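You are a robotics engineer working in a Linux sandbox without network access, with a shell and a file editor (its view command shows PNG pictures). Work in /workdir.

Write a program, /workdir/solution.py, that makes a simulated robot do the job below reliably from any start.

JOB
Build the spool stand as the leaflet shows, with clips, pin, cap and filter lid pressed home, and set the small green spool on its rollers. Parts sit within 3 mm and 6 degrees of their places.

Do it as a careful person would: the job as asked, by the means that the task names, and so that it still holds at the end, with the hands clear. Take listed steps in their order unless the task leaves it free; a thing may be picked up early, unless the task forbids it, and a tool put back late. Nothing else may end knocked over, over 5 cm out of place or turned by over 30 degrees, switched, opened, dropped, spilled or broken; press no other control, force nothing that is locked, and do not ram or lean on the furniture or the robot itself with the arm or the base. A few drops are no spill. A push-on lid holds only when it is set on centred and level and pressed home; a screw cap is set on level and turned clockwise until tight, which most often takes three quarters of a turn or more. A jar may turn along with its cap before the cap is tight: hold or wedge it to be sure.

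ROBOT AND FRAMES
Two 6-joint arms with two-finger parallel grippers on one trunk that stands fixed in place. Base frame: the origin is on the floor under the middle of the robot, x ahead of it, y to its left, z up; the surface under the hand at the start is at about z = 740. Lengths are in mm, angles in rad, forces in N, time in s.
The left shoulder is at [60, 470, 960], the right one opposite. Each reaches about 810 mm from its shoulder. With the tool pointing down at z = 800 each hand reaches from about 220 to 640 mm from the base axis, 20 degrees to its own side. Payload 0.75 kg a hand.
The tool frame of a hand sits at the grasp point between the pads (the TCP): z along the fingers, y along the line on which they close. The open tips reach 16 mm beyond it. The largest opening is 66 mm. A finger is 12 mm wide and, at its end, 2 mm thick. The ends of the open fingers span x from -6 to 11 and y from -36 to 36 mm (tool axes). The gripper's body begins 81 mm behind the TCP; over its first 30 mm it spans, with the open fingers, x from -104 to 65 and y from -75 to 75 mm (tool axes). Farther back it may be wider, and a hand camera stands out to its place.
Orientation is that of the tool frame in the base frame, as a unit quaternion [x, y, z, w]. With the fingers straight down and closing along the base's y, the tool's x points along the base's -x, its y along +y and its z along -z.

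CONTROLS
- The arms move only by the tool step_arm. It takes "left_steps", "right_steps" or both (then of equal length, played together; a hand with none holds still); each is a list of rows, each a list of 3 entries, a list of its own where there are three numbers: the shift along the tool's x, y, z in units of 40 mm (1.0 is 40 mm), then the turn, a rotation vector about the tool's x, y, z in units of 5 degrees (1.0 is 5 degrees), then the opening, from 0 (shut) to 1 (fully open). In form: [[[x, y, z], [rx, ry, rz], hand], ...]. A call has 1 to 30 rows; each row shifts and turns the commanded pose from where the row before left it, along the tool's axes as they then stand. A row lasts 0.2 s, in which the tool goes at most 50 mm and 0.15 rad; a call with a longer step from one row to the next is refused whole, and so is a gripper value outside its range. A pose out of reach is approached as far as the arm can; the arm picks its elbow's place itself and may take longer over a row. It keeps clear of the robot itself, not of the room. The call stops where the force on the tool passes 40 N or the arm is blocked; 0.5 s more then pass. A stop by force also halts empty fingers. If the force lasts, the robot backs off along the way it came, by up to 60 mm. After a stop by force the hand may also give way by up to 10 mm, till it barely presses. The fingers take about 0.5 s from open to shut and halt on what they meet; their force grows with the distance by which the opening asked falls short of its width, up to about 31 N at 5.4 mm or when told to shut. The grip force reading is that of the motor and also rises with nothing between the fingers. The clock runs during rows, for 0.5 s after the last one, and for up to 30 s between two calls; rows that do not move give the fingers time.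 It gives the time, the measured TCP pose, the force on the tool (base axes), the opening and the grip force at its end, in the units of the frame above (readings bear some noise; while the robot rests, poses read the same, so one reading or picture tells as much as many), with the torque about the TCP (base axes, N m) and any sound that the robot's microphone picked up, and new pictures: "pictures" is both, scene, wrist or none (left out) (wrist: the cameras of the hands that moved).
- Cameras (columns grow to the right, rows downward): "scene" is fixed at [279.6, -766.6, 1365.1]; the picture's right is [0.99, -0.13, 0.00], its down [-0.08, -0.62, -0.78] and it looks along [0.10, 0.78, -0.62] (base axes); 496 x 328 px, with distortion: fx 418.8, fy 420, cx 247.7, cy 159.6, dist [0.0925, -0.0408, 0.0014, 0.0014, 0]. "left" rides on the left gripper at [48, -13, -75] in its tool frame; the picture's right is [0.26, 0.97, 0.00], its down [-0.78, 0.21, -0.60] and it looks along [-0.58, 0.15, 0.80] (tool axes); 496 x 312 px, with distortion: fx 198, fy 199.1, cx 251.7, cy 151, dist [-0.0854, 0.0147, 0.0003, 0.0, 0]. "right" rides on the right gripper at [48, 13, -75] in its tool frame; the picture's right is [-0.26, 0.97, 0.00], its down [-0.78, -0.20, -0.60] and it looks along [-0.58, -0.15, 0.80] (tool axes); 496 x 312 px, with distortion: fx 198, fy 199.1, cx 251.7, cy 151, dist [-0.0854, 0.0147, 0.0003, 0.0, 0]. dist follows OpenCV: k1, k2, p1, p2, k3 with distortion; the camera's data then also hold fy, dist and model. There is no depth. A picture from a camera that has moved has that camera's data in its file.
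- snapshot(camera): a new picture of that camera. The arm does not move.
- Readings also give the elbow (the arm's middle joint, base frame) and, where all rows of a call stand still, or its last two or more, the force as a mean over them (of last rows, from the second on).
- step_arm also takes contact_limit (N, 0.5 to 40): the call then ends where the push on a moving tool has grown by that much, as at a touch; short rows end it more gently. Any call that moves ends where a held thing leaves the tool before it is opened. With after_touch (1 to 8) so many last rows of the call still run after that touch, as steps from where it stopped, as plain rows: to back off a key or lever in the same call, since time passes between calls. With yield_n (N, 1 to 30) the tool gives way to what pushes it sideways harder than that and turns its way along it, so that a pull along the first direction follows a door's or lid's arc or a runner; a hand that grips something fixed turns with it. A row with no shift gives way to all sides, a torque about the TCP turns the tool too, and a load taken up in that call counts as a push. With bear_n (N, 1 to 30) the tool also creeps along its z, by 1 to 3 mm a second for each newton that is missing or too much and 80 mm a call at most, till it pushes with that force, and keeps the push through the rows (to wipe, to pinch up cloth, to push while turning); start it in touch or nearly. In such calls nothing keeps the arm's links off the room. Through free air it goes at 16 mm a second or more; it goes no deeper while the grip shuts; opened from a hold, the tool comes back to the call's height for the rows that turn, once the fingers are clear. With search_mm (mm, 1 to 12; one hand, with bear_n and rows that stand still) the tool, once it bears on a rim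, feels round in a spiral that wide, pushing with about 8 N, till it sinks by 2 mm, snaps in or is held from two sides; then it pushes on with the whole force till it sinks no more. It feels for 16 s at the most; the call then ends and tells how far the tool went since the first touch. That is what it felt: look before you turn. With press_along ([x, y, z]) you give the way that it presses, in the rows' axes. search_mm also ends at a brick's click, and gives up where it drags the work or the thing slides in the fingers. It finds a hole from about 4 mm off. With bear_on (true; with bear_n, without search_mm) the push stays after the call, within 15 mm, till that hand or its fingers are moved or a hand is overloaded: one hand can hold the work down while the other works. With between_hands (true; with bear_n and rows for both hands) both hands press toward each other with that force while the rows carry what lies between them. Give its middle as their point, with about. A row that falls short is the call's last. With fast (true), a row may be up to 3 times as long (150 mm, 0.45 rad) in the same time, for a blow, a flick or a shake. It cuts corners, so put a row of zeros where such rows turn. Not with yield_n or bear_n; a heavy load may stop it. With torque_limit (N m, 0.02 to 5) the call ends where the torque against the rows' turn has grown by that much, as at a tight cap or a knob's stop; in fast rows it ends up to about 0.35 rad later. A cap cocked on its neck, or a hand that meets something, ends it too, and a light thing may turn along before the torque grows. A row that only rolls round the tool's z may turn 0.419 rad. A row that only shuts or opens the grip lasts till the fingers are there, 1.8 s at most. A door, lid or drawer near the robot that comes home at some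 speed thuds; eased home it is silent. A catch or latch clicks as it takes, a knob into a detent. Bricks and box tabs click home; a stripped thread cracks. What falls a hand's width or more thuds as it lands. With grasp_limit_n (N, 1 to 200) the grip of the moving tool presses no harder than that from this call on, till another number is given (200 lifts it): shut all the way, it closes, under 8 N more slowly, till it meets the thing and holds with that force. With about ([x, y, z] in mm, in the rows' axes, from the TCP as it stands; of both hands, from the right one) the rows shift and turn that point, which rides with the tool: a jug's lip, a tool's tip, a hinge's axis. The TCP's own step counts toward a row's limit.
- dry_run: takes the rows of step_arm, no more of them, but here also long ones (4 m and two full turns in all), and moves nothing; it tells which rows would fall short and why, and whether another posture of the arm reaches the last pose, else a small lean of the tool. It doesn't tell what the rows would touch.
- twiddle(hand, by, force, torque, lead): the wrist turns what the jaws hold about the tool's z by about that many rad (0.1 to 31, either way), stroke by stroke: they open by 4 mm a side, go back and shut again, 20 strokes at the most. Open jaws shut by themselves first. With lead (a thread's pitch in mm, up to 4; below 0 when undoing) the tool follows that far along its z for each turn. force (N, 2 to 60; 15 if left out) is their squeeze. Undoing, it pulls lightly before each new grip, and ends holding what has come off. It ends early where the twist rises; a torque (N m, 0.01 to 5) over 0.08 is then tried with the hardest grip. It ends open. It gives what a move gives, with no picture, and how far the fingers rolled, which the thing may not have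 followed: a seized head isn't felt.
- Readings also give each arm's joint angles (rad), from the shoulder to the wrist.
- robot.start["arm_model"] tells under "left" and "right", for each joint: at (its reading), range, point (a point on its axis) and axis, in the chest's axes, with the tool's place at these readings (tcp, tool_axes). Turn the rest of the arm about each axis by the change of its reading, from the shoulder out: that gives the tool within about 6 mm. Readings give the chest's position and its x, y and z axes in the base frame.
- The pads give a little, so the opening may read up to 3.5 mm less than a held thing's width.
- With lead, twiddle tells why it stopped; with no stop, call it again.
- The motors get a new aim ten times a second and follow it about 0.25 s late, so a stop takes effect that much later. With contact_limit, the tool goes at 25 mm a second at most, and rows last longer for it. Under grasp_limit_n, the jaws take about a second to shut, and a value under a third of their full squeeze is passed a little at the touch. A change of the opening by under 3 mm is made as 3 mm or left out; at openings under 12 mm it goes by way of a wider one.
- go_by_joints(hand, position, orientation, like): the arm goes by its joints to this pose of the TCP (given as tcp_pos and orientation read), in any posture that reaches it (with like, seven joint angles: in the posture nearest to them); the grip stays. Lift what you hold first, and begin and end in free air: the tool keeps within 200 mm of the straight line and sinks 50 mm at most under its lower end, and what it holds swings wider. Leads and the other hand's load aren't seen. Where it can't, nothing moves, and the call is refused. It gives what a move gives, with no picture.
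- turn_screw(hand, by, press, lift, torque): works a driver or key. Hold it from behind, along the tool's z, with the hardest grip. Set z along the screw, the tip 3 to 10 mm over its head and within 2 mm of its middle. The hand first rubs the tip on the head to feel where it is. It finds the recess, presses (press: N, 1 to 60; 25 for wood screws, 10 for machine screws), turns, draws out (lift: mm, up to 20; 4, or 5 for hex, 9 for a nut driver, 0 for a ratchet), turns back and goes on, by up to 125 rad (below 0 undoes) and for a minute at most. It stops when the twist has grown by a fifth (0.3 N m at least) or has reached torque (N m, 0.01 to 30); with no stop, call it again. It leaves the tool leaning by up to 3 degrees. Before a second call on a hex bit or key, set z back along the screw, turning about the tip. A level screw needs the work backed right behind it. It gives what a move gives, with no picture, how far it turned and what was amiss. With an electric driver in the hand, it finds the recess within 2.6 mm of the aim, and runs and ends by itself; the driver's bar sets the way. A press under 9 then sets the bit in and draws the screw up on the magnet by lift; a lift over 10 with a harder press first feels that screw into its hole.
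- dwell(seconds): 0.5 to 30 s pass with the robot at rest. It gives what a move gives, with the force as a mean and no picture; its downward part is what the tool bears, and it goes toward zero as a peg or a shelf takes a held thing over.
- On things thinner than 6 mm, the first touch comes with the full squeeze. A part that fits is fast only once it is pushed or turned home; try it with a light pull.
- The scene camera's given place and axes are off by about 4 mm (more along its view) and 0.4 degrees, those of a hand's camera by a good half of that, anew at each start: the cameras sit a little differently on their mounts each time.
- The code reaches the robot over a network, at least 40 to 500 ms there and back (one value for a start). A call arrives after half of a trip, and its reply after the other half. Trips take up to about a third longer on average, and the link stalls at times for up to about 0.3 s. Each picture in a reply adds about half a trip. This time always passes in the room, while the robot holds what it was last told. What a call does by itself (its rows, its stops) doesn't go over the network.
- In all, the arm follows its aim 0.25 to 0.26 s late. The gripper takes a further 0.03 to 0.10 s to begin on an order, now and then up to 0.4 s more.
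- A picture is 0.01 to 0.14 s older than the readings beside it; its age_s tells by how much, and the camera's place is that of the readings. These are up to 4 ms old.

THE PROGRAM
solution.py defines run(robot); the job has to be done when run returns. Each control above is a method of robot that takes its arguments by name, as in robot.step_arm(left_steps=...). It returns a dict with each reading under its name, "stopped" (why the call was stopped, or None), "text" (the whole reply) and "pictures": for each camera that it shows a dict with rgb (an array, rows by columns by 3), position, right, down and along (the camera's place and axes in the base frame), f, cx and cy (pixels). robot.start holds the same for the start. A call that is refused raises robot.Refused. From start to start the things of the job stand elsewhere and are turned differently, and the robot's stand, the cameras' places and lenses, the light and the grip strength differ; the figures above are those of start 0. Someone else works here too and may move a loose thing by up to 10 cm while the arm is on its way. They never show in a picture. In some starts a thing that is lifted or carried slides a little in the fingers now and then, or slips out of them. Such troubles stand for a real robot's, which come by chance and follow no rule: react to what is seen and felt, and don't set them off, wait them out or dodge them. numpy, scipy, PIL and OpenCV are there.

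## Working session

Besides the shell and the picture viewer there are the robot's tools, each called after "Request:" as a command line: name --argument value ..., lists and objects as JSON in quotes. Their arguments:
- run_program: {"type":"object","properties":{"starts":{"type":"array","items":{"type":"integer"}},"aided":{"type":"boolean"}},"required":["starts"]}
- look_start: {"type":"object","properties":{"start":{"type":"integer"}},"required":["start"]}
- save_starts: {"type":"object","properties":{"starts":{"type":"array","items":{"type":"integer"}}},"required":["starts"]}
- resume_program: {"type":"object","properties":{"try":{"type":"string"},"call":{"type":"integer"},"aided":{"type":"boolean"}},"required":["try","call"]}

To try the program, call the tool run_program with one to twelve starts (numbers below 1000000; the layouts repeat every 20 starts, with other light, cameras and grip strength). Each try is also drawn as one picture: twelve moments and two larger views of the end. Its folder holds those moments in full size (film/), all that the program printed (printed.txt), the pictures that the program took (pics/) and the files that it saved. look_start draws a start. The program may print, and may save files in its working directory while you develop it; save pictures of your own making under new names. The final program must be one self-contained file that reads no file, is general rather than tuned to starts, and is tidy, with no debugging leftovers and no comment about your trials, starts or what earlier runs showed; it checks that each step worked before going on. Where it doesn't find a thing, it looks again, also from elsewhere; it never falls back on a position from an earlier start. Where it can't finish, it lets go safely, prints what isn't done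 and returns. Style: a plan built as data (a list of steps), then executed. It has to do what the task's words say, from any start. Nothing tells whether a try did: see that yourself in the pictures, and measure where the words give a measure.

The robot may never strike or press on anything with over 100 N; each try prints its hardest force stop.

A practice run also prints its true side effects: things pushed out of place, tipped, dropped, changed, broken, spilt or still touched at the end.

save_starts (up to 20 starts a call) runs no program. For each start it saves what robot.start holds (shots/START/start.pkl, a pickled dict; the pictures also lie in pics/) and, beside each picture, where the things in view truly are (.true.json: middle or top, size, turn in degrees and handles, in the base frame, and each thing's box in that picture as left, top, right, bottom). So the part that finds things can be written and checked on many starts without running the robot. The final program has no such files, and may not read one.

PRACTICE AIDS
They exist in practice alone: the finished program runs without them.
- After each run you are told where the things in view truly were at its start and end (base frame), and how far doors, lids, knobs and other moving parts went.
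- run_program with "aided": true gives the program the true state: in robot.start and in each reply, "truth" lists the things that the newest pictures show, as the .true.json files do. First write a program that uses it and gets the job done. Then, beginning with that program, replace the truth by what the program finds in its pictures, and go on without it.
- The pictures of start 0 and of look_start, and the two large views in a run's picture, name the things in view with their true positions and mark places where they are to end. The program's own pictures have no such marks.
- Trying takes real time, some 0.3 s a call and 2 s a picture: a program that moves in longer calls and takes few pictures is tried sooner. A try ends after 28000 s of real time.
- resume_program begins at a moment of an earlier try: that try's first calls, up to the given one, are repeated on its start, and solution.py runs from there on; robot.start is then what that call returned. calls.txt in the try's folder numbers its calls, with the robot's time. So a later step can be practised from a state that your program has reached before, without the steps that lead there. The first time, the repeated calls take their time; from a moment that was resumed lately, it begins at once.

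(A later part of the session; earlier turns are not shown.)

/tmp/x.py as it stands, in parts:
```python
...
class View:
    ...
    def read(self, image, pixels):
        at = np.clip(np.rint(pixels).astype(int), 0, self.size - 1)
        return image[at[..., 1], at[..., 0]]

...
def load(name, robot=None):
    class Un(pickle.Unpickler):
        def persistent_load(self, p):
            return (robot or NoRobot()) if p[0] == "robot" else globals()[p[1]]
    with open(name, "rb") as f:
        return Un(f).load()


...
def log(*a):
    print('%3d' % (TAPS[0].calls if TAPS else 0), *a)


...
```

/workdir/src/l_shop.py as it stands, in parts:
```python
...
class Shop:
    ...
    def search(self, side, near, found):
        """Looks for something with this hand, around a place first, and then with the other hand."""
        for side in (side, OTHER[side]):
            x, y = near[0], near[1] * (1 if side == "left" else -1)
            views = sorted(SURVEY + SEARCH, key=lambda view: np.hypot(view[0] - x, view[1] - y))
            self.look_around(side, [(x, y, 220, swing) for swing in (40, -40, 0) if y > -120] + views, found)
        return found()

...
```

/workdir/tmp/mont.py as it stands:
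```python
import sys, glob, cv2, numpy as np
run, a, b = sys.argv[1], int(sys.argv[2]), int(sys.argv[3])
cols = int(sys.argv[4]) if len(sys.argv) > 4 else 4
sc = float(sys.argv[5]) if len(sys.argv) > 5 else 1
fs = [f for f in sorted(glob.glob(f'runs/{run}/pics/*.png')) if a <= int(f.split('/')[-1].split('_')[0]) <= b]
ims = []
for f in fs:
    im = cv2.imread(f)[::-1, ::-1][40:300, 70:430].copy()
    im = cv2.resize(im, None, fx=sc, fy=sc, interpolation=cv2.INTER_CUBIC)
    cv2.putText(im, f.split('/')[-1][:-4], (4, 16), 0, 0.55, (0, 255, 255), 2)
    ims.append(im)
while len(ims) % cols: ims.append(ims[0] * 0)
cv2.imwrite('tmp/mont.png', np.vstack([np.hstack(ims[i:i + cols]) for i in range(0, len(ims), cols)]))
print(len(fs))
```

View /workdir/tmp/mont.png

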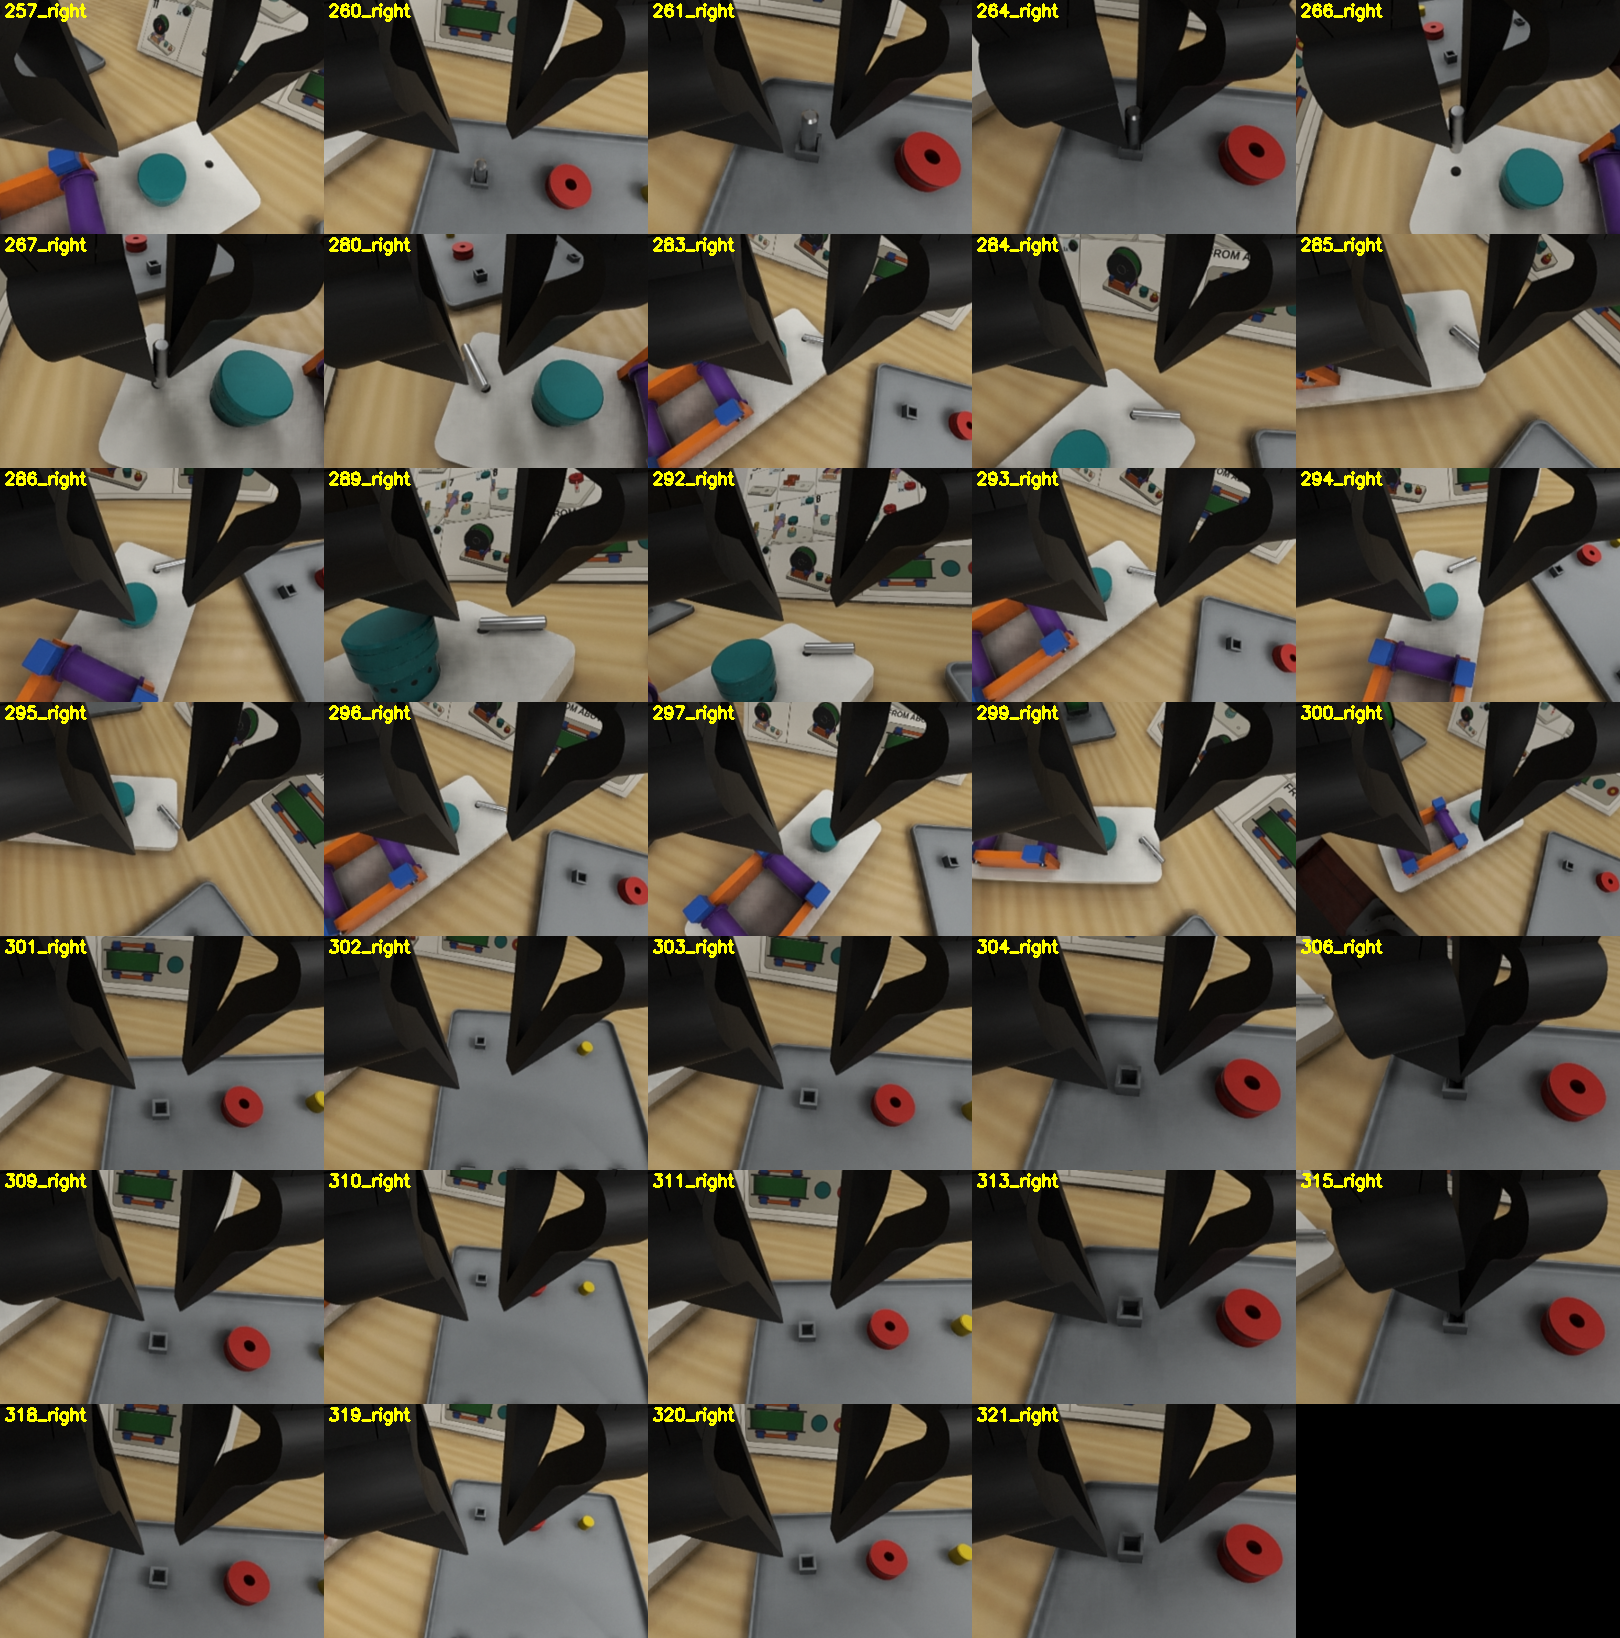

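```bash
cd /workdir && ls runs | sed 's/_start.*//' | sort | uniq -c | tr '\n' ' '; echo; for d in runs/06[6-9]_* runs/07[1-4]_*; do [ -f $d/log.pkl ] || continue; awk -v d=${d#runs/} '/== /{on=($0~/pin in its/)} on && /search|try |left |tamp|attempt/{print d, $0}' $d/printed.txt; done | cut -c1-250 | grep -v "try " | grep search | sed 's/0 mm.*since/../' | head -90
```

```text
      1 002       1 003       1 004       1 005       2 006       1 007       3 008       1 009       1 010       1 011       1 012       1 013       1 014       1 015       1 016       1 017       1 018       1 019       1 020       2 021       6 022      12 023       2 024       1 025       6 026       2 027       6 028       6 029       6 030       4 031      10 032       3 033       2 034      12 035      12 036       6 037      12 038       4 039       4 040       4 041       6 042       3 043       4 044      12 045      12 046      12 047      12 049       4 064       5 065      12 066      12 067      12 068      12 069      12 070       6 071       1 072       1 073      12 074      12 075       4 tmp 
066_start484 273 search 10.5 [0.2 -0.1 4.0 | 0.4 -0.4 -1.1] [ 0.  -0.8  8. ] 
066_start485 229 search 10.5 [0.8 1.1 4.9 | -0.0 0.2 -0.1] [6.9 8.3 2.5] 
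066_start486 252 search 10.5 [0.3 0.2 7.6 | 0.1 -0.1 -0.2] [1.6 1.6 1.9] 
066_start488 274 search 10.5 [-0.7 -0.3 6.7 | -0.4 0.7 0.2] [12.  10.7  1.9] 
066_start489 261 search 10.5 [-0.9 -0.7 7.2 | 0.1 0.1 0.1] [-0.3 -0.7 -0.1] 
066_start490 258 search 10.5 [0.7 0.5 3.4 | 0.2 0.1 -0.3] [-6.5 -6.  -1.1] 
066_start491 236 search 10.5 [-0.2 0.5 6.1 | 0.8 -0.7 -0.1] [-5.5 -5.7 -0.3] 
066_start492 236 search 10.5 [0.6 0.6 4.8 | -0.2 0.0 -0.3] [1.7 1.4 0.8] 
066_start493 235 search 10.5 [0.0 -0.6 6.2 | 0.3 -0.0 0.1] [-3.8 -3.5 -1.6] 
066_start494 233 search 10.5 [-0.0 0.1 5.4 | 0.3 -0.3 0.2] [-8.3 -8.2 -0.8] 
066_start495 253 search 10.5 [0.2 0.4 7.3 | -0.1 -0.1 0.1] [-8.3 -7.  -0.8] 
068_start508 277 search 10.5 [0.1 0.1 4.1 | 0.0 -0.4 0.1] [-7.5 -6.6 -1.3] 
068_start509 257 search 10.5 [0.0 0.2 5.5 | 0.4 -0.2 -0.1] [-12.9 -12.3  -1.4] 
068_start510 311 search 10.5 [-0.0 0.2 4.0 | 0.3 0.0 -0.1] [11.6 10.5  1.1] 
068_start511 250 search 10.5 [0.5 0.3 5.2 | 0.4 -0.4 0.2] [6.9 6.3 3.1] 
068_start512 247 search 10.5 [0.1 0.1 3.8 | 0.1 -0.4 0.1] [-4.8 -4.   4.8] 
068_start513 244 search 10.5 [0.3 -0.3 6.1 | -0.1 -0.1 -0.1] [-8.  -7.5 -1.2] 
068_start514 256 search 10.5 [0.3 0.3 6.5 | -0.3 0.1 0.0] [ 1.3  1.3 -0.1] 
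068_start515 229 search 10.5 [0.4 -0.3 12.2 | 0.3 -0.3 0.1] [2.3 3.  5.7] 
068_start515 238 search 10.5 [1.8 1.5 9.0 | -1.0 0.4 -0.1] [2.9 2.5 0.8] 
068_start516 264 search 10.5 [-0.1 0.0 6.1 | 0.5 -0.5 -0.3] [-9.1 -9.4 -0.2] 
068_start517 256 search 10.5 [0.3 0.0 3.9 | 0.4 -0.5 0.1] [-2.1 -4.4  6.4] 
068_start518 278 search 10.5 [0.6 0.3 4.1 | 1.3 -1.1 0.1] [-9.9 -8.4 -0.9] 
068_start519 248 search 10.5 [0.5 0.4 2.6 | 1.4 -0.4 2.4] [-11.3  -5.5   4.3] 
069_start508 252 search 10.5 [-0.1 -0.2 6.5 | -0.2 0.1 0.0] [-6.7 -5.8 -0.9] 
069_start516 262 search 10.5 [0.6 0.8 6.6 | 0.5 -0.4 -0.0] [-2.8 -2.7  0.4] 
069_start520 269 search 10.5 [4.8 2.8 9.2 | 2.8 -3.4 -0.3] [14.2 12.8  5.1] 
069_start521 287 search 10.5 [0.9 0.9 5.0 | 1.7 -1.7 0.3] [-13.  -13.8  -0.6] 
069_start522 243 search 10.5 [-0.3 -0.3 6.6 | -0.3 0.2 -0.1] [0.9 1.1 0.5] 
069_start524 250 search 10.5 [0.7 0.5 3.3 | 0.2 -0.2 0.1] [0.7 0.9 2.2] 
069_start525 260 search 10.5 [-0.0 -0.3 4.9 | 1.0 -0.8 0.4] [4.8 6.  1.4] 
069_start526 256 search 10.5 [0.5 0.4 6.0 | 0.1 -0.2 -0.0] [-5.7 -5.8 -0.9] 
069_start527 251 search 10.5 [0.1 0.1 5.6 | 0.4 -0.7 0.1] [-7.6 -7.2 -0.8] 
069_start528 321 search 10.5 [0.1 0.3 5.2 | 0.7 -0.6 0.0] [6.3 5.6 0.6] 
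069_start529 286 search 10.5 [0.1 -0.0 4.0 | 1.2 -1.8 -1.6] [ 0.8 -1.5  6.8] 
071_start541 303 search 10.5 [1.9 2.2 3.4 | 2.0 -2.2 0.2] [9.4 9.8 1.8] 
071_start545 279 search 10.5 [0.4 0.3 6.3 | -0.6 0.4 0.1] [11.  12.3  2.2] 
071_start551 257 search 10.5 [2.1 0.9 11.7 | 1.1 -1.1 -0.6] [-8.2 -8.9  7.1] 
071_start551 267 search 10.5 [4.0 3.7 7.3 | 0.5 -0.4 -0.3] [11.3 11.7  2.3] 
071_start554 285 search 10.5 [-6.0 -5.4 13.5 | 1.3 -1.9 -0.1] [14.1 12.2  3. ] 
071_start554 297 search 10.5 [-1.8 -3.7 13.5 | 1.8 -3.3 -1.0] [-0.4 -0.9  9.4] 
071_start554 309 search 10.5 [-3.5 -2.9 13.6 | 2.7 -2.4 1.0] [-9.3 -7.4  7.6] 
071_start554 321 search 10.5 [-9.2 -8.4 13.6 | 1.2 -0.7 -3.0] [-9.4 -7.3  7.7] 
071_start554 333 search 10.5 [-6.8 -10.6 13.5 | 2.0 -1.2 0.3] [11.  12.3  2.6] 
071_start554 345 search 10.5 [-6.8 -7.0 13.5 | 1.5 -0.9 -2.5] [10.3  8.8  5.8] 
071_start554 357 search 10.5 [-5.5 -8.1 13.8 | 2.2 -1.7 -1.9] [11.9 12.4  3.5] 
071_start554 369 search 10.5 [-5.8 -6.4 13.9 | 0.9 -0.7 1.2] [-6.5 -3.7  6.4] 
071_start554 381 search 10.5 [-6.9 -2.4 14.5 | 2.4 -1.8 0.4] [8.7 8.  8.1] 
071_start554 429 search 10.5 [1.3 1.4 3.2 | 1.3 -0.9 -0.4] [-6.5 -5.4  0.5] 
071_start559 292 search 10.5 [1.5 2.0 5.4 | 1.1 -0.5 -0.2] [4.8 4.7 0.2] 
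074_start543 244 search 10.5 [-1.9 -1.9 4.1 | 1.1 -2.2 0.0] [-12.1 -10.3  -1.2] 
074_start544 266 search 10.5 [-1.3 -1.0 12.4 | 0.9 -0.7 0.2] [5.6 5.8 8.9] 
074_start544 275 search 10.5 [0.7 0.7 2.5 | 0.2 0.0 -0.4] [3.6 4.9 7.3] 
074_start547 263 search 10.5 [-0.8 0.2 5.7 | 1.2 -0.9 0.3] [0.3 0.7 0.1] 
074_start548 285 search 10.5 [-0.4 -0.1 5.1 | 0.4 -0.6 0.0] [-10.9  -9.2  -0.5] 
074_start555 246 search 10.5 [0.4 0.6 5.7 | 0.7 -0.7 0.1] [12.6  9.8  1.6] 
074_start556 256 search 10.5 [0.1 -0.1 6.1 | 0.3 -0.6 0.3] [3.2 2.6 0.6] 
074_start558 278 search 10.5 [-0.1 0.5 4.5 | 0.2 -0.2 0.1] [-3.9 -3.9 -0.5] 
074_start560 267 search 10.5 [-0.6 -0.4 6.1 | 1.7 -1.3 0.4] [0.1 0.3 0.4] 
074_start565 293 search 10.5 [1.2 1.3 5.8 | 1.5 -1.0 -0.1] [2.6 3.2 1. ] 
074_start571 249 search 10.5 [0.3 0.0 7.2 | 0.7 -0.6 -0.2] [-10.9 -10.2  -0.3] 
```

```bash
cd /workdir && cat > tmp/srch.py <<'E'
import pickle, glob, re, sys, numpy as np
np.set_printoptions(suppress=True, precision=1, linewidth=200)
for d in sorted(glob.glob('runs/06[4-9]_*') + glob.glob('runs/07[1-9]_*')):
    try: L = pickle.load(open(d + '/log.pkl', 'rb'))
    except Exception: continue
    P = open(d + '/printed.txt').read().split('\n')
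    step = {}
    cur = None
    lines = [l for l in P if re.match(r'\s*\d+ ', l)]
    for i, e in enumerate(L):
        if 'search_mm' in e['options']:
            name = [l for l in lines if ' == ' in l and int(l.split()[0]) <= e['call']][-1].split()[2]
            if name != sys.argv[1]: continue
            nxt = [l for l in lines if int(l.split()[0]) > e['call']]
            h = re.search(r'\[(.*?) \|', nxt[0]).group(1)
            out = []
            for l in nxt[1:]:
                w = l.split()[1]
                if w in ('==', 'seat', 'left', 'tamp'):
                    out.append(w + ('!' if 'snapped' in l else ''))
                    if w in ('==', 'seat') or 'snapped' in l: break
                elif w in ('press', 'try'): out.append(w[0] + re.search(r'\[(.*?) \|', l).group(1).split()[2] + ('!' if 'snap' in l else ''))
            print(d[5:].replace('start', ''), e['call'], '%.0fs' % (e['t'] - L[i - 1]['t']), h, '|', e['notes'][:110], '|', ' '.join(out))
E
python3 tmp/srch.py pin
```

```text
066_484 272 17s 0.2 -0.1 4.0 | the right tool went since the first touch: [-0.4, -0.5, -6.1] | p-0.2! left!
066_485 228 8s 0.8 1.1 4.9 | the right tool went since the first touch: [0.5, 0.5, -4.2] / stopped in row 2 (right hand): it sank and bears | p5.0 p3.9 left tamp p6.1 p1.5! left!
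066_486 251 7s 0.3 0.2 7.6 | the right tool went since the first touch: [0.5, 0.5, -4.1] / stopped in row 2 (right hand): it sank and bears | p7.6 p7.4 left tamp p8.1 p5.3 p1.4! left!
066_488 273 9s -0.7 -0.3 6.7 | the right tool went since the first touch: [0.2, 0.3, -5.0] / stopped in row 2 (right hand): it sank and bears | p6.6 p6.0 left tamp p7.0 p6.3 p5.7 p1.3! left!
066_489 260 13s -0.9 -0.7 7.2 | the right tool went since the first touch: [-0.7, -2.6, -5.9] / stopped in row 2 (right hand): it sank and bea | p4.7 p2.1 left tamp p7.2 p6.6 p1.2! left!
066_490 257 6s 0.7 0.5 3.4 | the right tool went since the first touch: [0.0, 0.0, -5.2] / stopped in row 2 (right hand): it sank and bears | p3.4 p2.6 left tamp p5.4 p5.2 p1.2! left!
066_491 235 7s -0.2 0.5 6.1 | the right tool went since the first touch: [-0.7, -0.5, -7.8] / stopped in row 2 (right hand): it sank and bea | p5.7 p4.2 left tamp p6.4 p1.9! left!
066_492 235 12s 0.6 0.6 4.8 | the right tool went since the first touch: [0.1, 0.2, -4.8] / stopped in row 2 (right hand): it sank and bears | p4.8 p3.6 left tamp p1.2! left!
066_493 234 5s 0.0 -0.6 6.2 | the right tool went since the first touch: [-0.4, -1.3, -7.9] / stopped in row 2 (right hand): it sank and bea | p5.4 p3.9 left tamp p6.6 p6.7 p2.2! left!
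066_494 232 4s -0.0 0.1 5.4 | the right tool went since the first touch: [0.1, -0.3, -7.4] / stopped in row 2 (right hand): it sank and bear | p5.2 p1.2 left tamp p2.9 p0.9! left!
066_495 252 4s 0.2 0.4 7.3 | the right tool went since the first touch: [-0.9, 0.1, -6.9] / stopped in row 2 (right hand): it sank and bear | p6.4 p5.0 left tamp p5.3 p1.4! left!
068_508 276 3s 0.1 0.1 4.1 | the right tool went since the first touch: [-0.4, -0.5, -8.8] / stopped in row 2 (right hand): it sank and bea | p4.0 p-0.2! left!
068_509 256 5s 0.0 0.2 5.5 | the right tool went since the first touch: [-0.1, -1.3, -8.5] / stopped in row 2 (right hand): it sank and bea | p5.5 p4.1 left tamp p5.9 p0.5! left!
068_510 310 5s -0.0 0.2 4.0 | the right tool went since the first touch: [0.2, -0.6, -7.8] / stopped in row 2 (right hand): it sank and bear | p4.1 p3.6 left tamp p4.5 p1.3! left!
068_511 249 7s 0.5 0.3 5.2 | the right tool went since the first touch: [-0.2, -0.3, -5.2] / stopped in row 2 (right hand): it sank and bea | p4.8 p0.7! left!
068_512 246 17s 0.1 0.1 3.8 | the right tool went since the first touch: [-0.2, 0.0, -6.1] | p0.0! left!
068_513 243 4s 0.3 -0.3 6.1 | the right tool went since the first touch: [0.1, -0.3, -6.8] / stopped in row 2 (right hand): it sank and bear | p5.5 p0.2! left!
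068_514 255 3s 0.3 0.3 6.5 | the right tool went since the first touch: [0.3, 0.3, -6.3] / stopped in row 2 (right hand): it sank and bears | p6.3 p4.7 left tamp p6.3 p1.6! left!
068_515 228 17s 0.4 -0.3 12.2 | the right tool went since the first touch: [-0.3, 0.0, -1.3] | seat
068_515 237 11s 1.8 1.5 9.0 | the right tool went since the first touch: [2.9, 3.0, -2.9] / stopped in row 2 (right hand): it sank and bears | p9.0 p8.4 left tamp p8.9 p5.6 p1.7! left!
068_516 263 5s -0.1 0.0 6.1 | the right tool went since the first touch: [-0.4, -1.2, -5.9] / stopped in row 2 (right hand): it sank and bea | p3.8 p3.4 left tamp p7.0 p1.3! left!
068_517 255 18s 0.3 0.0 3.9 | the right tool went since the first touch: [-0.2, -0.2, -6.4] | p-0.2! left!
068_518 277 12s 0.6 0.3 4.1 | the right tool went since the first touch: [-0.5, -0.5, -5.0] / stopped in row 2 (right hand): it sank and bea | p4.1 p0.9 left tamp p3.6! left!
068_519 247 17s 0.5 0.4 2.6 | the right tool went since the first touch: [-0.3, -0.7, -6.0] | p-1.2! left!
069_508 251 3s -0.1 -0.2 6.5 | the right tool went since the first touch: [-0.4, 0.0, -6.5] / stopped in row 2 (right hand): it sank and bear | p6.1 p0.1! left!
069_516 261 7s 0.6 0.8 6.6 | the right tool went since the first touch: [0.1, 0.1, -6.6] / stopped in row 2 (right hand): it sank and bears | p6.5 p6.5 left tamp p6.2 p1.4! left!
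069_520 268 18s 4.8 2.8 9.2 | the right tool went since the first touch: [-0.3, -1.1, -3.1] | t8.9 p4.7 p2.4 left tamp p6.3 p2.2! left!
069_521 286 14s 0.9 0.9 5.0 | the right tool went since the first touch: [0.2, -0.2, -8.2] / stopped in row 2 (right hand): it sank and bear | p4.8 p4.8 left tamp p7.5 p7.3 p7.0 p0.7! left!
069_522 242 5s -0.3 -0.3 6.6 | the right tool went since the first touch: [-0.5, -0.2, -6.9] / stopped in row 2 (right hand): it sank and bea | p5.6 p5.6 left tamp p7.3 p2.4! left!
069_524 249 8s 0.7 0.5 3.3 | the right tool went since the first touch: [0.0, 0.0, -5.3] / stopped in row 2 (right hand): it sank and bears | p3.3 p-0.2! left!
069_525 259 11s -0.0 -0.3 4.9 | the right tool went since the first touch: [-0.6, -0.8, -5.7] / stopped in row 2 (right hand): it sank and bea | p4.7 p4.5 left tamp p6.6 p4.8 p0.5! left!
069_526 255 5s 0.5 0.4 6.0 | the right tool went since the first touch: [-0.1, 0.4, -7.0] / stopped in row 2 (right hand): it sank and bear | p5.9 p4.0 left tamp p6.0 p5.8 p1.3! left!
069_527 250 5s 0.1 0.1 5.6 | the right tool went since the first touch: [-0.6, -0.5, -7.5] / stopped in row 2 (right hand): it sank and bea | p4.9 p3.3 left tamp p6.4 p0.8! left!
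069_528 320 4s 0.1 0.3 5.2 | the right tool went since the first touch: [-0.5, -0.2, -7.7] / stopped in row 2 (right hand): it sank and bea | p5.1 p0.2! left!
069_529 285 17s 0.1 -0.0 4.0 | the right tool went since the first touch: [-1.1, -1.0, -6.4] | p-1.3! left!
071_541 302 9s 1.9 2.2 3.4 | the right tool went since the first touch: [-3.6, -1.0, -10.3] / stopped in row 2 (right hand): it sank and be | p3.4 p3.2 left tamp p7.1 p3.6 p0.8! left!
071_545 278 8s 0.4 0.3 6.3 | the right tool went since the first touch: [0.3, 0.2, -3.5] / stopped in row 2 (right hand): it sank and bears | p6.3 p5.5 left tamp p7.2 p6.0 p1.4! left!
071_551 256 18s 2.1 0.9 11.7 | the right tool went since the first touch: [0.2, 0.2, -1.8] | seat
071_551 266 10s 4.0 3.7 7.3 | the right tool went since the first touch: [2.7, 2.0, -4.1] / stopped in row 2 (right hand): it sank and bears | p8.2 p5.3 left tamp p7.0 p5.7 p4.7 p4.4 p2.2 left!
071_554 284 18s -6.0 -5.4 13.5 | the right tool went since the first touch: [-2.0, 0.7, -0.4] | seat
071_554 296 17s -1.8 -3.7 13.5 | right hand out of reach, approached as far as the arm can: row 2 (row 2: joint 2 at its end (1 is at the shoul | seat
071_554 308 17s -3.5 -2.9 13.6 | right hand out of reach, approached as far as the arm can: row 2 (row 2: joint 2 at its end (1 is at the shoul | seat
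071_554 320 17s -9.2 -8.4 13.6 | right hand out of reach, approached as far as the arm can: row 2 (row 2: joint 2 at its end (1 is at the shoul | seat
071_554 332 17s -6.8 -10.6 13.5 | right hand out of reach, approached as far as the arm can: row 2 (row 2: joint 2 at its end (1 is at the shoul | seat
071_554 344 17s -6.8 -7.0 13.5 | right hand out of reach, approached as far as the arm can: row 2 (row 2: joint 2 at its end (1 is at the shoul | seat
071_554 356 17s -5.5 -8.1 13.8 | right hand out of reach, approached as far as the arm can: row 2 (row 2: joint 2 at its end (1 is at the shoul | seat
071_554 368 17s -5.8 -6.4 13.9 | right hand out of reach, approached as far as the arm can: row 2 (row 2: joint 2 at its end (1 is at the shoul | seat
071_554 380 17s -6.9 -2.4 14.5 | right hand out of reach, approached as far as the arm can: row 2 (row 2: joint 2 at its end (1 is at the shoul | seat
071_554 428 10s 1.3 1.4 3.2 | the right tool went since the first touch: [-0.1, -0.2, -5.9] / stopped in row 2 (right hand): it sank and bea | p3.1 p2.6 left tamp p6.1 p1.9! left!
071_559 291 5s 1.5 2.0 5.4 | the right tool went since the first touch: [1.2, 1.4, -7.8] / stopped in row 2 (right hand): it sank and bears | p4.9 p4.3 left tamp p5.6 p4.4 p0.3! left!
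074_543 243 14s -1.9 -1.9 4.1 | the right tool went since the first touch: [-2.9, -2.5, -3.4] / stopped in row 2 (right hand): it sank and bea | p3.1 p3.2 left tamp p8.2 p5.8 p1.9! left!
074_544 265 17s -1.3 -1.0 12.4 | the right tool went since the first touch: [0.4, 0.4, -0.1] | seat
074_544 274 18s 0.7 0.7 2.5 | the right tool went since the first touch: [0.1, 0.0, -6.0] | p-1.2! left!
074_547 262 5s -0.8 0.2 5.7 | the right tool went since the first touch: [-2.2, -1.3, -7.8] / stopped in row 2 (right hand): it sank and bea | p4.4 p-0.8! left!
074_548 284 5s -0.4 -0.1 5.1 | the right tool went since the first touch: [-1.6, -2.0, -9.0] / stopped in row 2 (right hand): it sank and bea | p5.2 p0.6! left!
074_555 245 5s 0.4 0.6 5.7 | the right tool went since the first touch: [-0.4, -0.5, -7.9] / stopped in row 2 (right hand): it sank and bea | p6.1 p3.8 left tamp p6.0 p1.8! left!
074_556 255 5s 0.1 -0.1 6.1 | the right tool went since the first touch: [-0.8, -0.4, -6.7] / stopped in row 2 (right hand): it sank and bea | p5.3 p3.5 left tamp p5.9 p1.6! left!
074_558 277 4s -0.1 0.5 4.5 | the right tool went since the first touch: [-0.3, -0.1, -6.0] / stopped in row 2 (right hand): it sank and bea | p4.3 p4.3 left tamp p7.2 p1.4! left!
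074_560 266 8s -0.6 -0.4 6.1 | the right tool went since the first touch: [-3.7, -3.7, -8.0] / stopped in row 2 (right hand): it sank and bea | p5.4 p-0.4! left!
074_565 292 4s 1.2 1.3 5.8 | the right tool went since the first touch: [0.5, -0.1, -7.0] / stopped in row 2 (right hand): it sank and bear | p5.9 p5.9 left tamp p7.5 p7.2 p1.7! left!
074_571 248 7s 0.3 0.0 7.2 | the right tool went since the first touch: [1.2, -0.1, -7.3] / stopped in row 2 (right hand): it sank and bear | p7.1 p7.1 left tamp p8.6 p1.4! left!
```

```bash
cd /workdir && cat src/i_sight.py; ls runs/075_start583/pics | grep png | tr '\n' ' ' | tail -c 1700; awk '{ if (p && $2-p>15) print $1, $2-p; p=$2}' runs/075_start583/calls.txt | tr '\n' ';'
```

```text
# ---------------------------------------------------------------- seeing

RESTING = spread((25, 25, 0.3), (0.2, 0.2, 10))
FALLEN = spread((25, 25, 7), (3, 3, 10))
SHOVED = spread((25, 25, 0), (0, 0, 10))
PINCH = np.array([5.4, 0.0, 7.0])
SLIPS = [(0.8, 0.3, 0), *[(1, 0.5, way * swing) for swing in (10, 20, 32, 45) for way in (1, -1)],
         (4, 0.5, 0), (10, 6, 0)]
LEANS = [np.array([np.cos(a), np.sin(a), 0]) * lean * DEG for lean in (10, 20) for a in np.arange(10) * 36 * DEG]
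LEAST_AGREEMENT = {"base": 0.8, "holder": 0.6, "pin": 0.6}
LEAST_MERIT = {"holder": 0.3}
FARTHEST_MOVE, GREATEST_SURPRISE = 160.0, 45.0
WORK_ZONE = np.array([[230, -620], [680, 680]])


class Sight:
    """Finds things in the hands' pictures, and refines their poses together with the arms' calibration."""

    def __init__(self, belief, hands):
        self.belief, self.vacated, self.fallen = belief, [], set()
        self.fingers = [finger for hand in hands for finger in hand.fingers]
        self.worth = 0  # dev

    @property
    def bodies(self):
        return [member for member in self.belief.members if isinstance(member, Body) and member.kind]

    def of_kind(self, kind):
        return [body for body in self.bodies if body.kind == kind]

    def placed(self, hand, first):
        """All shapes in the camera's frame, that of the given body first."""
        to_camera = inverse(hand.camera.pose)
        others = [body for body in self.bodies + self.fingers if body is not first]
        return [(body.shape, to_camera @ body.pose) for body in [first] + others]

    @staticmethod
    def mask_fingers(hand, parts=(FINGER_ROOT,)):
        hand.view.hidden[:] = 0
        for tip in hand.fingers[:2]:
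            for points in parts:
                corners = carry(inverse(hand.camera.value) @ tip.value, points * (1, tip.kind[1], 1))
                hand.view.hide(corners[ConvexHull(points).simplices], 2)

    def mask_whole_fingers(self, hand):
        self.mask_fingers(hand, (FINGER_ROOT, np.vstack([FINGER_TIP, FINGER_WAIST])))

    def solve(self, hand, sightings, rounds, scale):
        """Gauss-Newton steps on what the picture shows; returns the information about all estimates."""
        for _ in range(rounds):
            matrix, pull = self.prior.copy(), -self.prior @ self.moved
            for body, edges in sightings:
                miss, slopes = edges.misses(hand.view, inverse(hand.camera.pose) @ body.pose)
                weight = edges.strength / (1 + (miss / scale) ** 2) / max(0.6, scale) ** 2
                slopes = np.c_[slopes, edges.outward]
                H, g = slopes.T @ (slopes * weight[:, None]), slopes.T @ (weight * miss)
                bloom = H[:6, 6] / (H[6, 6] + 0.35 ** -2)
                A = self.belief.slopes(hand.camera, body)
                matrix += A.T @ (H[:6, :6] - np.outer(bloom, H[6, :6])) @ A
                pull += A.T @ (g[:6] - bloom * g[6])
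            step = np.linalg.solve(matrix, pull)
            self.belief.correct(step)
            self.moved += step
        return matrix

    def fit(self, hand, patches, reach):
        """Pulls bodies onto their patches and then onto their edges; returns how well the worst one agrees."""
        self.prior, self.moved = np.linalg.inv(self.belief.cov), np.zeros(len(self.belief.cov))
        sightings = [(body, Edges(np.tile(patch.point, (2, 1)), np.eye(2), np.zeros(2), strength=np.full(2, 8.0),
                                  found=np.tile(patch.pixel, (2, 1)))) for body, patch in patches.items() if patch]
        matrix = self.solve(hand, sightings, 3, 6.0)
        for reach in [*np.geomspace(reach, 2, 1 + round(1.5 * np.log2(reach / 2))), 2]:
            sightings = []
            for body in patches:
                placed = self.placed(hand, body)
                sightings.append((body, visible_edges(hand.view, placed, 0)))
                if len(sightings[-1][1].points) < 8:
                    return 0.0
                sightings[-1][1].search(hand.view, placed[0][1], reach)
            matrix = self.solve(hand, sightings, 3, 0.22 * reach)
        cov = np.linalg.inv(matrix)
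        self.belief.cov = (cov + cov.T) / 2
        if self.moved @ self.prior @ self.moved > GREATEST_SURPRISE:
            return 0.0
        return min(edges.agreement(hand.view, inverse(hand.camera.pose) @ body.pose) for body, edges in sightings)

    def blur(self, hand, body):
        """How uncertain the place of a body in the picture is, in pixels."""
        middle = carry(inverse(hand.camera.pose) @ body.pose, body.shape.middle)
        slopes = np.c_[np.eye(3), -skew(middle)] @ self.belief.slopes(hand.camera, body)
        across = (np.eye(3) - np.outer(unit(middle), unit(middle))) @ slopes
        return np.sqrt(np.trace(across @ self.belief.cov @ across.T)) * hand.view.focal[0] / max(middle[2], 30)

    def calibrate_camera(self, hand):
        """Places the camera on the hand by the tips of the empty fingers; tells whether they showed clearly."""
        self.mask_fingers(hand)
        saved = self.belief.save()
        patches = {tip: match_patch(hand.view, self.placed(hand, tip), 0, 16) for tip in hand.fingers[:2]}
        if all(patches.values()) and self.fit(hand, patches, 5) > 0.75:
            return True
        self.belief.restore(saved)
        return False

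    def track(self, hand, body, drift=None, recalibrate=False):
        """Refines a body by the newest picture; tells whether it was seen.

        Where that explains the picture better, the body may have drifted, or the arm's calibration be wrong.
        """
        doubts = [{}] + [{body: drift}] * (drift is not None)
        if recalibrate:
            doubts.append({hand.offsets: OFFSET_SIGMA, **{b: SHOVED / 3 for b in self.bodies if b.carrier is None}})
        return self.best_fit(hand, body, [(body.value, doubt) for doubt in doubts])

    def track_load(self, hand, body):
        """Tracks a held part, which may have slid or swung between the pads."""
        guesses = [(body.value, {})]
        for slide, aside, swing in SLIPS:
            T = shift(*PINCH) @ spin(Y, swing * DEG) @ shift(*-PINCH) @ body.value
            swung = np.r_[np.cross(Y, T[:3, 3] - PINCH), Y] * 5 * DEG
            sunk = np.r_[hand.pose[2, :3] * (slide, 0, slide), 0, 0, 0]
            guesses.append((T, {body: np.vstack([np.diag(spread((aside, 0.1, aside), 0.3)), swung, sunk])}))
        return self.best_fit(hand, body, guesses)

    def track_seated(self, hand, body, seat, play):
        """Tracks a part that has been left in its seat, where it may also stand higher than believed, or lean."""
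        likely = [(body.value, {body: play}), (shift(z=5) @ body.value, {body: play}),
                  (body.value, {body: spread(3, 5)})]
        likely += [(seat @ T, {body: spread((3, 1, 0.7), 1.5)}) for T in ASKEW.get(body.kind, ())]
        leaning = [(nudge(seat, np.r_[10 * Z, lean]), {body: play}) for lean in LEANS]
        return self.best_fit(hand, body, likely) or self.best_fit(hand, body, leaning)

    def best_fit(self, hand, body, guesses):
        """Fits a body from each guess (pose and doubts) in turn; a later one has to agree clearly better."""
        self.worth = 0  # dev
        if hand.view is None:
            return False
        self.mask_fingers(hand)
        saved = best = self.belief.save()
        needed, expected = LEAST_AGREEMENT.get(body.kind, 0.5), self.edge_count(hand, body)
        for body.value, doubts in guesses:
            for member, sigma in doubts.items():
                self.belief.doubt(member, sigma)
            agreement = self.follow(hand, body) * min(1.0, 1.2 * self.edge_count(hand, body) / expected)
            if agreement > needed:
                best, needed = self.belief.save(), agreement + 0.08
                self.worth = agreement  # dev
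                if hand.offsets in doubts: log('recalibrated %.2f' % agreement)  # dev
            self.belief.restore(saved)
            if needed > 0.95:
                break
        self.belief.restore(best)
        body.sightings += best is not saved
        return best is not saved

    def edge_count(self, hand, body):
        return 1 + len(visible_edges(hand.view, self.placed(hand, body), 0).points)

    def follow(self, hand, body):
        """Fits a body from where it is believed to be; the base's edges count even where shade hides its colour."""
        blur = self.blur(hand, body)
        patch = match_patch(hand.view, self.placed(hand, body), 0, min(3 * blur + 4, 60))
        if patch.overlap > 0.3 and patch.area > 25:
            return self.fit(hand, {body: patch if blur > 2.5 else None}, np.clip(2 * blur + 2, 3, patch.reach))
        return self.fit(hand, {body: None}, min(2 * blur + 3, 10)) if body.kind == "base" and patch else 0.0

    def missing(self, hand, body):
        """Whether the picture plainly shows that a body is not where it is believed to be."""
        if hand.view is None:
            return False
        self.mask_whole_fingers(hand)
        patch = match_patch(hand.view, self.placed(hand, body), 0, min(3 * self.blur(hand, body) + 4, 30))
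        return patch.area > 60 and patch.share > 0.6 and patch.overlap < 0.25

    def crowded(self, body):
        """Whether a body stands where another one is, or a supposed holder where the tray has held another part."""
        taken = [(other.position, 28 if body.kind == "holder" else 14) for other in self.bodies
                 if other is not body and other.carrier is not body] + self.vacated * (body.kind == "holder")
        return any(np.linalg.norm((place - body.position)[:2]) < radius for place, radius in taken)

    def blobs(self, hand, kind):
        """Middle, area and some rays of each blob in the picture that has this kind's colour; steel shows by shade."""
        self.mask_whole_fingers(hand)
        colour = SHAPES[kind].colour.replace("steel", "black")
        mask = np.uint8((hand.view.labels == COLOUR[colour]) & (hand.view.hidden == 0))
        _, blobs, stats, middles = cv2.connectedComponentsWithStats(
            cv2.morphologyEx(mask, cv2.MORPH_OPEN, np.ones((2 if colour == "black" else 3,) * 2)))
        for blob in 1 + np.argsort(-stats[1:, 4])[:30]:
            area = stats[blob, 4]
            yield middles[blob], area, hand.view.rays(np.argwhere(blobs == blob)[::1 + area // 100, ::-1])

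    def discover(self, hand, kinds):
        """Takes in the things of these kinds, all of one colour, that show in the picture and are not known yet."""
        for pixel, area, rays in self.blobs(hand, kinds[0]):
            to_camera = inverse(hand.camera.pose)
            _, _, owner, colour = cast([(body.shape, to_camera @ body.pose) for body in self.bodies], rays)
            explained = colour == COLOUR[SHAPES[kinds[0]].colour] if self.fallen & set(kinds) else owner >= 0
            if explained.mean() < 0.3:
                self.locate(hand, [Body(kind, np.eye(4)) for kind in kinds], pixel, area)

    def relocate(self, hand, body):
        """Seeks a body all over the picture; tells whether it was found."""
        return any(self.locate(hand, [body], pixel, area) for pixel, area, _ in self.blobs(hand, body.kind))

    def locate(self, hand, bodies, pixel, area):
        """Places whichever of the bodies best explains a blob; tells whether any of them does."""
        saved = best = self.belief.save()
        most, before = LEAST_MERIT.get(bodies[0].kind, 0.5), bodies[0].position
        for body in bodies:
            fallen = body.kind in self.fallen
            for body.value, patch in [guess for attitude in [np.eye(4)] + TOPPLED.get(body.kind, []) * fallen
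                                      for guess in self.guesses(hand, body, attitude, pixel, area)]:
                self.belief.reset(body, FALLEN if fallen else RESTING)
                agreement = self.fit(hand, {body: patch}, patch.reach)
                patch = match_patch(hand.view, self.placed(hand, body), 0, 1)
                if (agreement > LEAST_AGREEMENT.get(body.kind, 0.5) and agreement * patch.overlap > most
                        and patch.share > 0.5 and not self.crowded(body)
                        and not (body.sightings and np.linalg.norm(body.position - before) > FARTHEST_MOVE)):
                    most, best = agreement * patch.overlap, self.belief.save()
                    found = body.kind, body.position, '%.2f %.2f' % (agreement, patch.overlap)  # dev
                self.belief.restore(saved)
        self.belief.restore(best)
        if best is not saved: log('found', *found)  # dev
        return best is not saved

    def guesses(self, hand, body, attitude, pixel, area):
        """The likeliest poses in which a body, resting in this attitude, could make a blob of colour."""
        kind, shape, view, camera = body.kind, body.shape, hand.view, hand.camera.pose
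        height = (TABLE_Z if kind == "base" else TRAY_Z) - carry(attitude, shape.corners)[:, 2].min()
        bulk = carry(attitude, shape.solids[0].at[2, 3] * Z)
        ray = camera[:3, :3] @ view.rays(pixel)
        distance = (height + bulk[2] - camera[2, 3]) / min(ray[2], -1e-3)
        x, y, _ = camera[:3, 3] + ray * distance
        radius = shape.radius * view.focal[0] / distance
        in_zone = (WORK_ZONE[0] < (x, y)).all() and ((x, y) < WORK_ZONE[1]).all()
        if not (in_zone and 0.03 < area / radius ** 2 < 8 and distance < (600 if kind == "base" else 380)):
            return []
        if kind == "holder":
            ring = pixel + 1.1 * radius * np.array([[np.cos(a), np.sin(a)] for a in np.arange(40) * 9 * DEG])
            disc = view.read(view.labels, pixel + np.linspace(0, 1.1, 12)[:, None, None] * (ring - pixel))
            if (np.mean(view.shows(ring) & (view.read(view.labels, ring) == COLOUR["grey"])) < 0.7
                    or np.mean(disc > COLOUR["wood"]) > 0.02):
                return []
        guesses = []
        for yaw in range(0, 360 if tilt(attitude) else SYMMETRY.get(kind, 1), 30 if kind == "clip" else 15):
            body.value = flat(x, y, height, yaw * DEG) @ shift(*-bulk[:2]) @ attitude
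            guesses.append((body.value, match_patch(view, self.placed(hand, body), 0, 4 + 0.5 * radius)))
        guesses.sort(key=lambda guess: -guess[1].overlap)
        return [guess for guess in guesses[:4 if kind == "base" or tilt(attitude) else 2] if guess[1].overlap > 0.3]


left.png 112_left.png 115_left.png 117_left.png 119_left.png 127_left.png 128_left.png 130_left.png 132_left.png 134_left.png 135_left.png 146_left.png 149_right.png 150_right.png 152_right.png 154_right.png 155_right.png 164_right.png 165_right.png 166_right.png 170_right.png 172_right.png 173_right.png 180_right.png 181_right.png 183_right.png 185_right.png 187_right.png 188_right.png 197_right.png 198_right.png 199_right.png 201_right.png 204_right.png 205_right.png 213_right.png 214_right.png 216_right.png 218_right.png 220_right.png 221_right.png 227_right.png 228_right.png 230_right.png 234_right.png 236_right.png 237_right.png 245_right.png 247_right.png 248_right.png 253_right.png 255_right.png 256_right.png 267_right.png 279_right.png 280_right.png 281_right.png 284_right.png 286_right.png 287_right.png 299_right.png 300_right.png 312_right.png 313_right.png 325_right.png 326_right.png 338_right.png 339_right.png 351_right.png 352_right.png 363_right.png 364_right.png 376_right.png 377_right.png 389_right.png 390_right.png 401_right.png 402_right.png 414_right.png 415_right.png 427_right.png 428_right.png 439_right.png 440_right.png 452_right.png 453_right.png 465_right.png 490_right.png 491_right.png 492_right.png 493_right.png 496_right.png 498_right.png 500_right.png 511_right.png 512_right.png 513_right.png 514_right.png 517_right.png 519_right.png 520_right.png 532_right.png 542_right.png 543_right.png 544_right.png 546_right.png 548_right.png 549_right.png 560_right.png 561_right.png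 571_right.png 574_right.png 575_right.png 577_right.png 579_right.png 580_right.png 588_right.png 590_left.png 591_left.png 593_left.png 595_left.png 596_left.png 606_left.png 254 18;266 16.8;278 16.7;290 16.8;302 16.7;314 16.9;326 16.9;338 17.4;350 17.2;362 17;374 16.7;386 16.8;398 16.7;410 17;503 17.4;514 19;
```

```bash
cd /workdir && python3 tmp/mont.py 075_start583 281 549 7 0.7
```

```text
52
```

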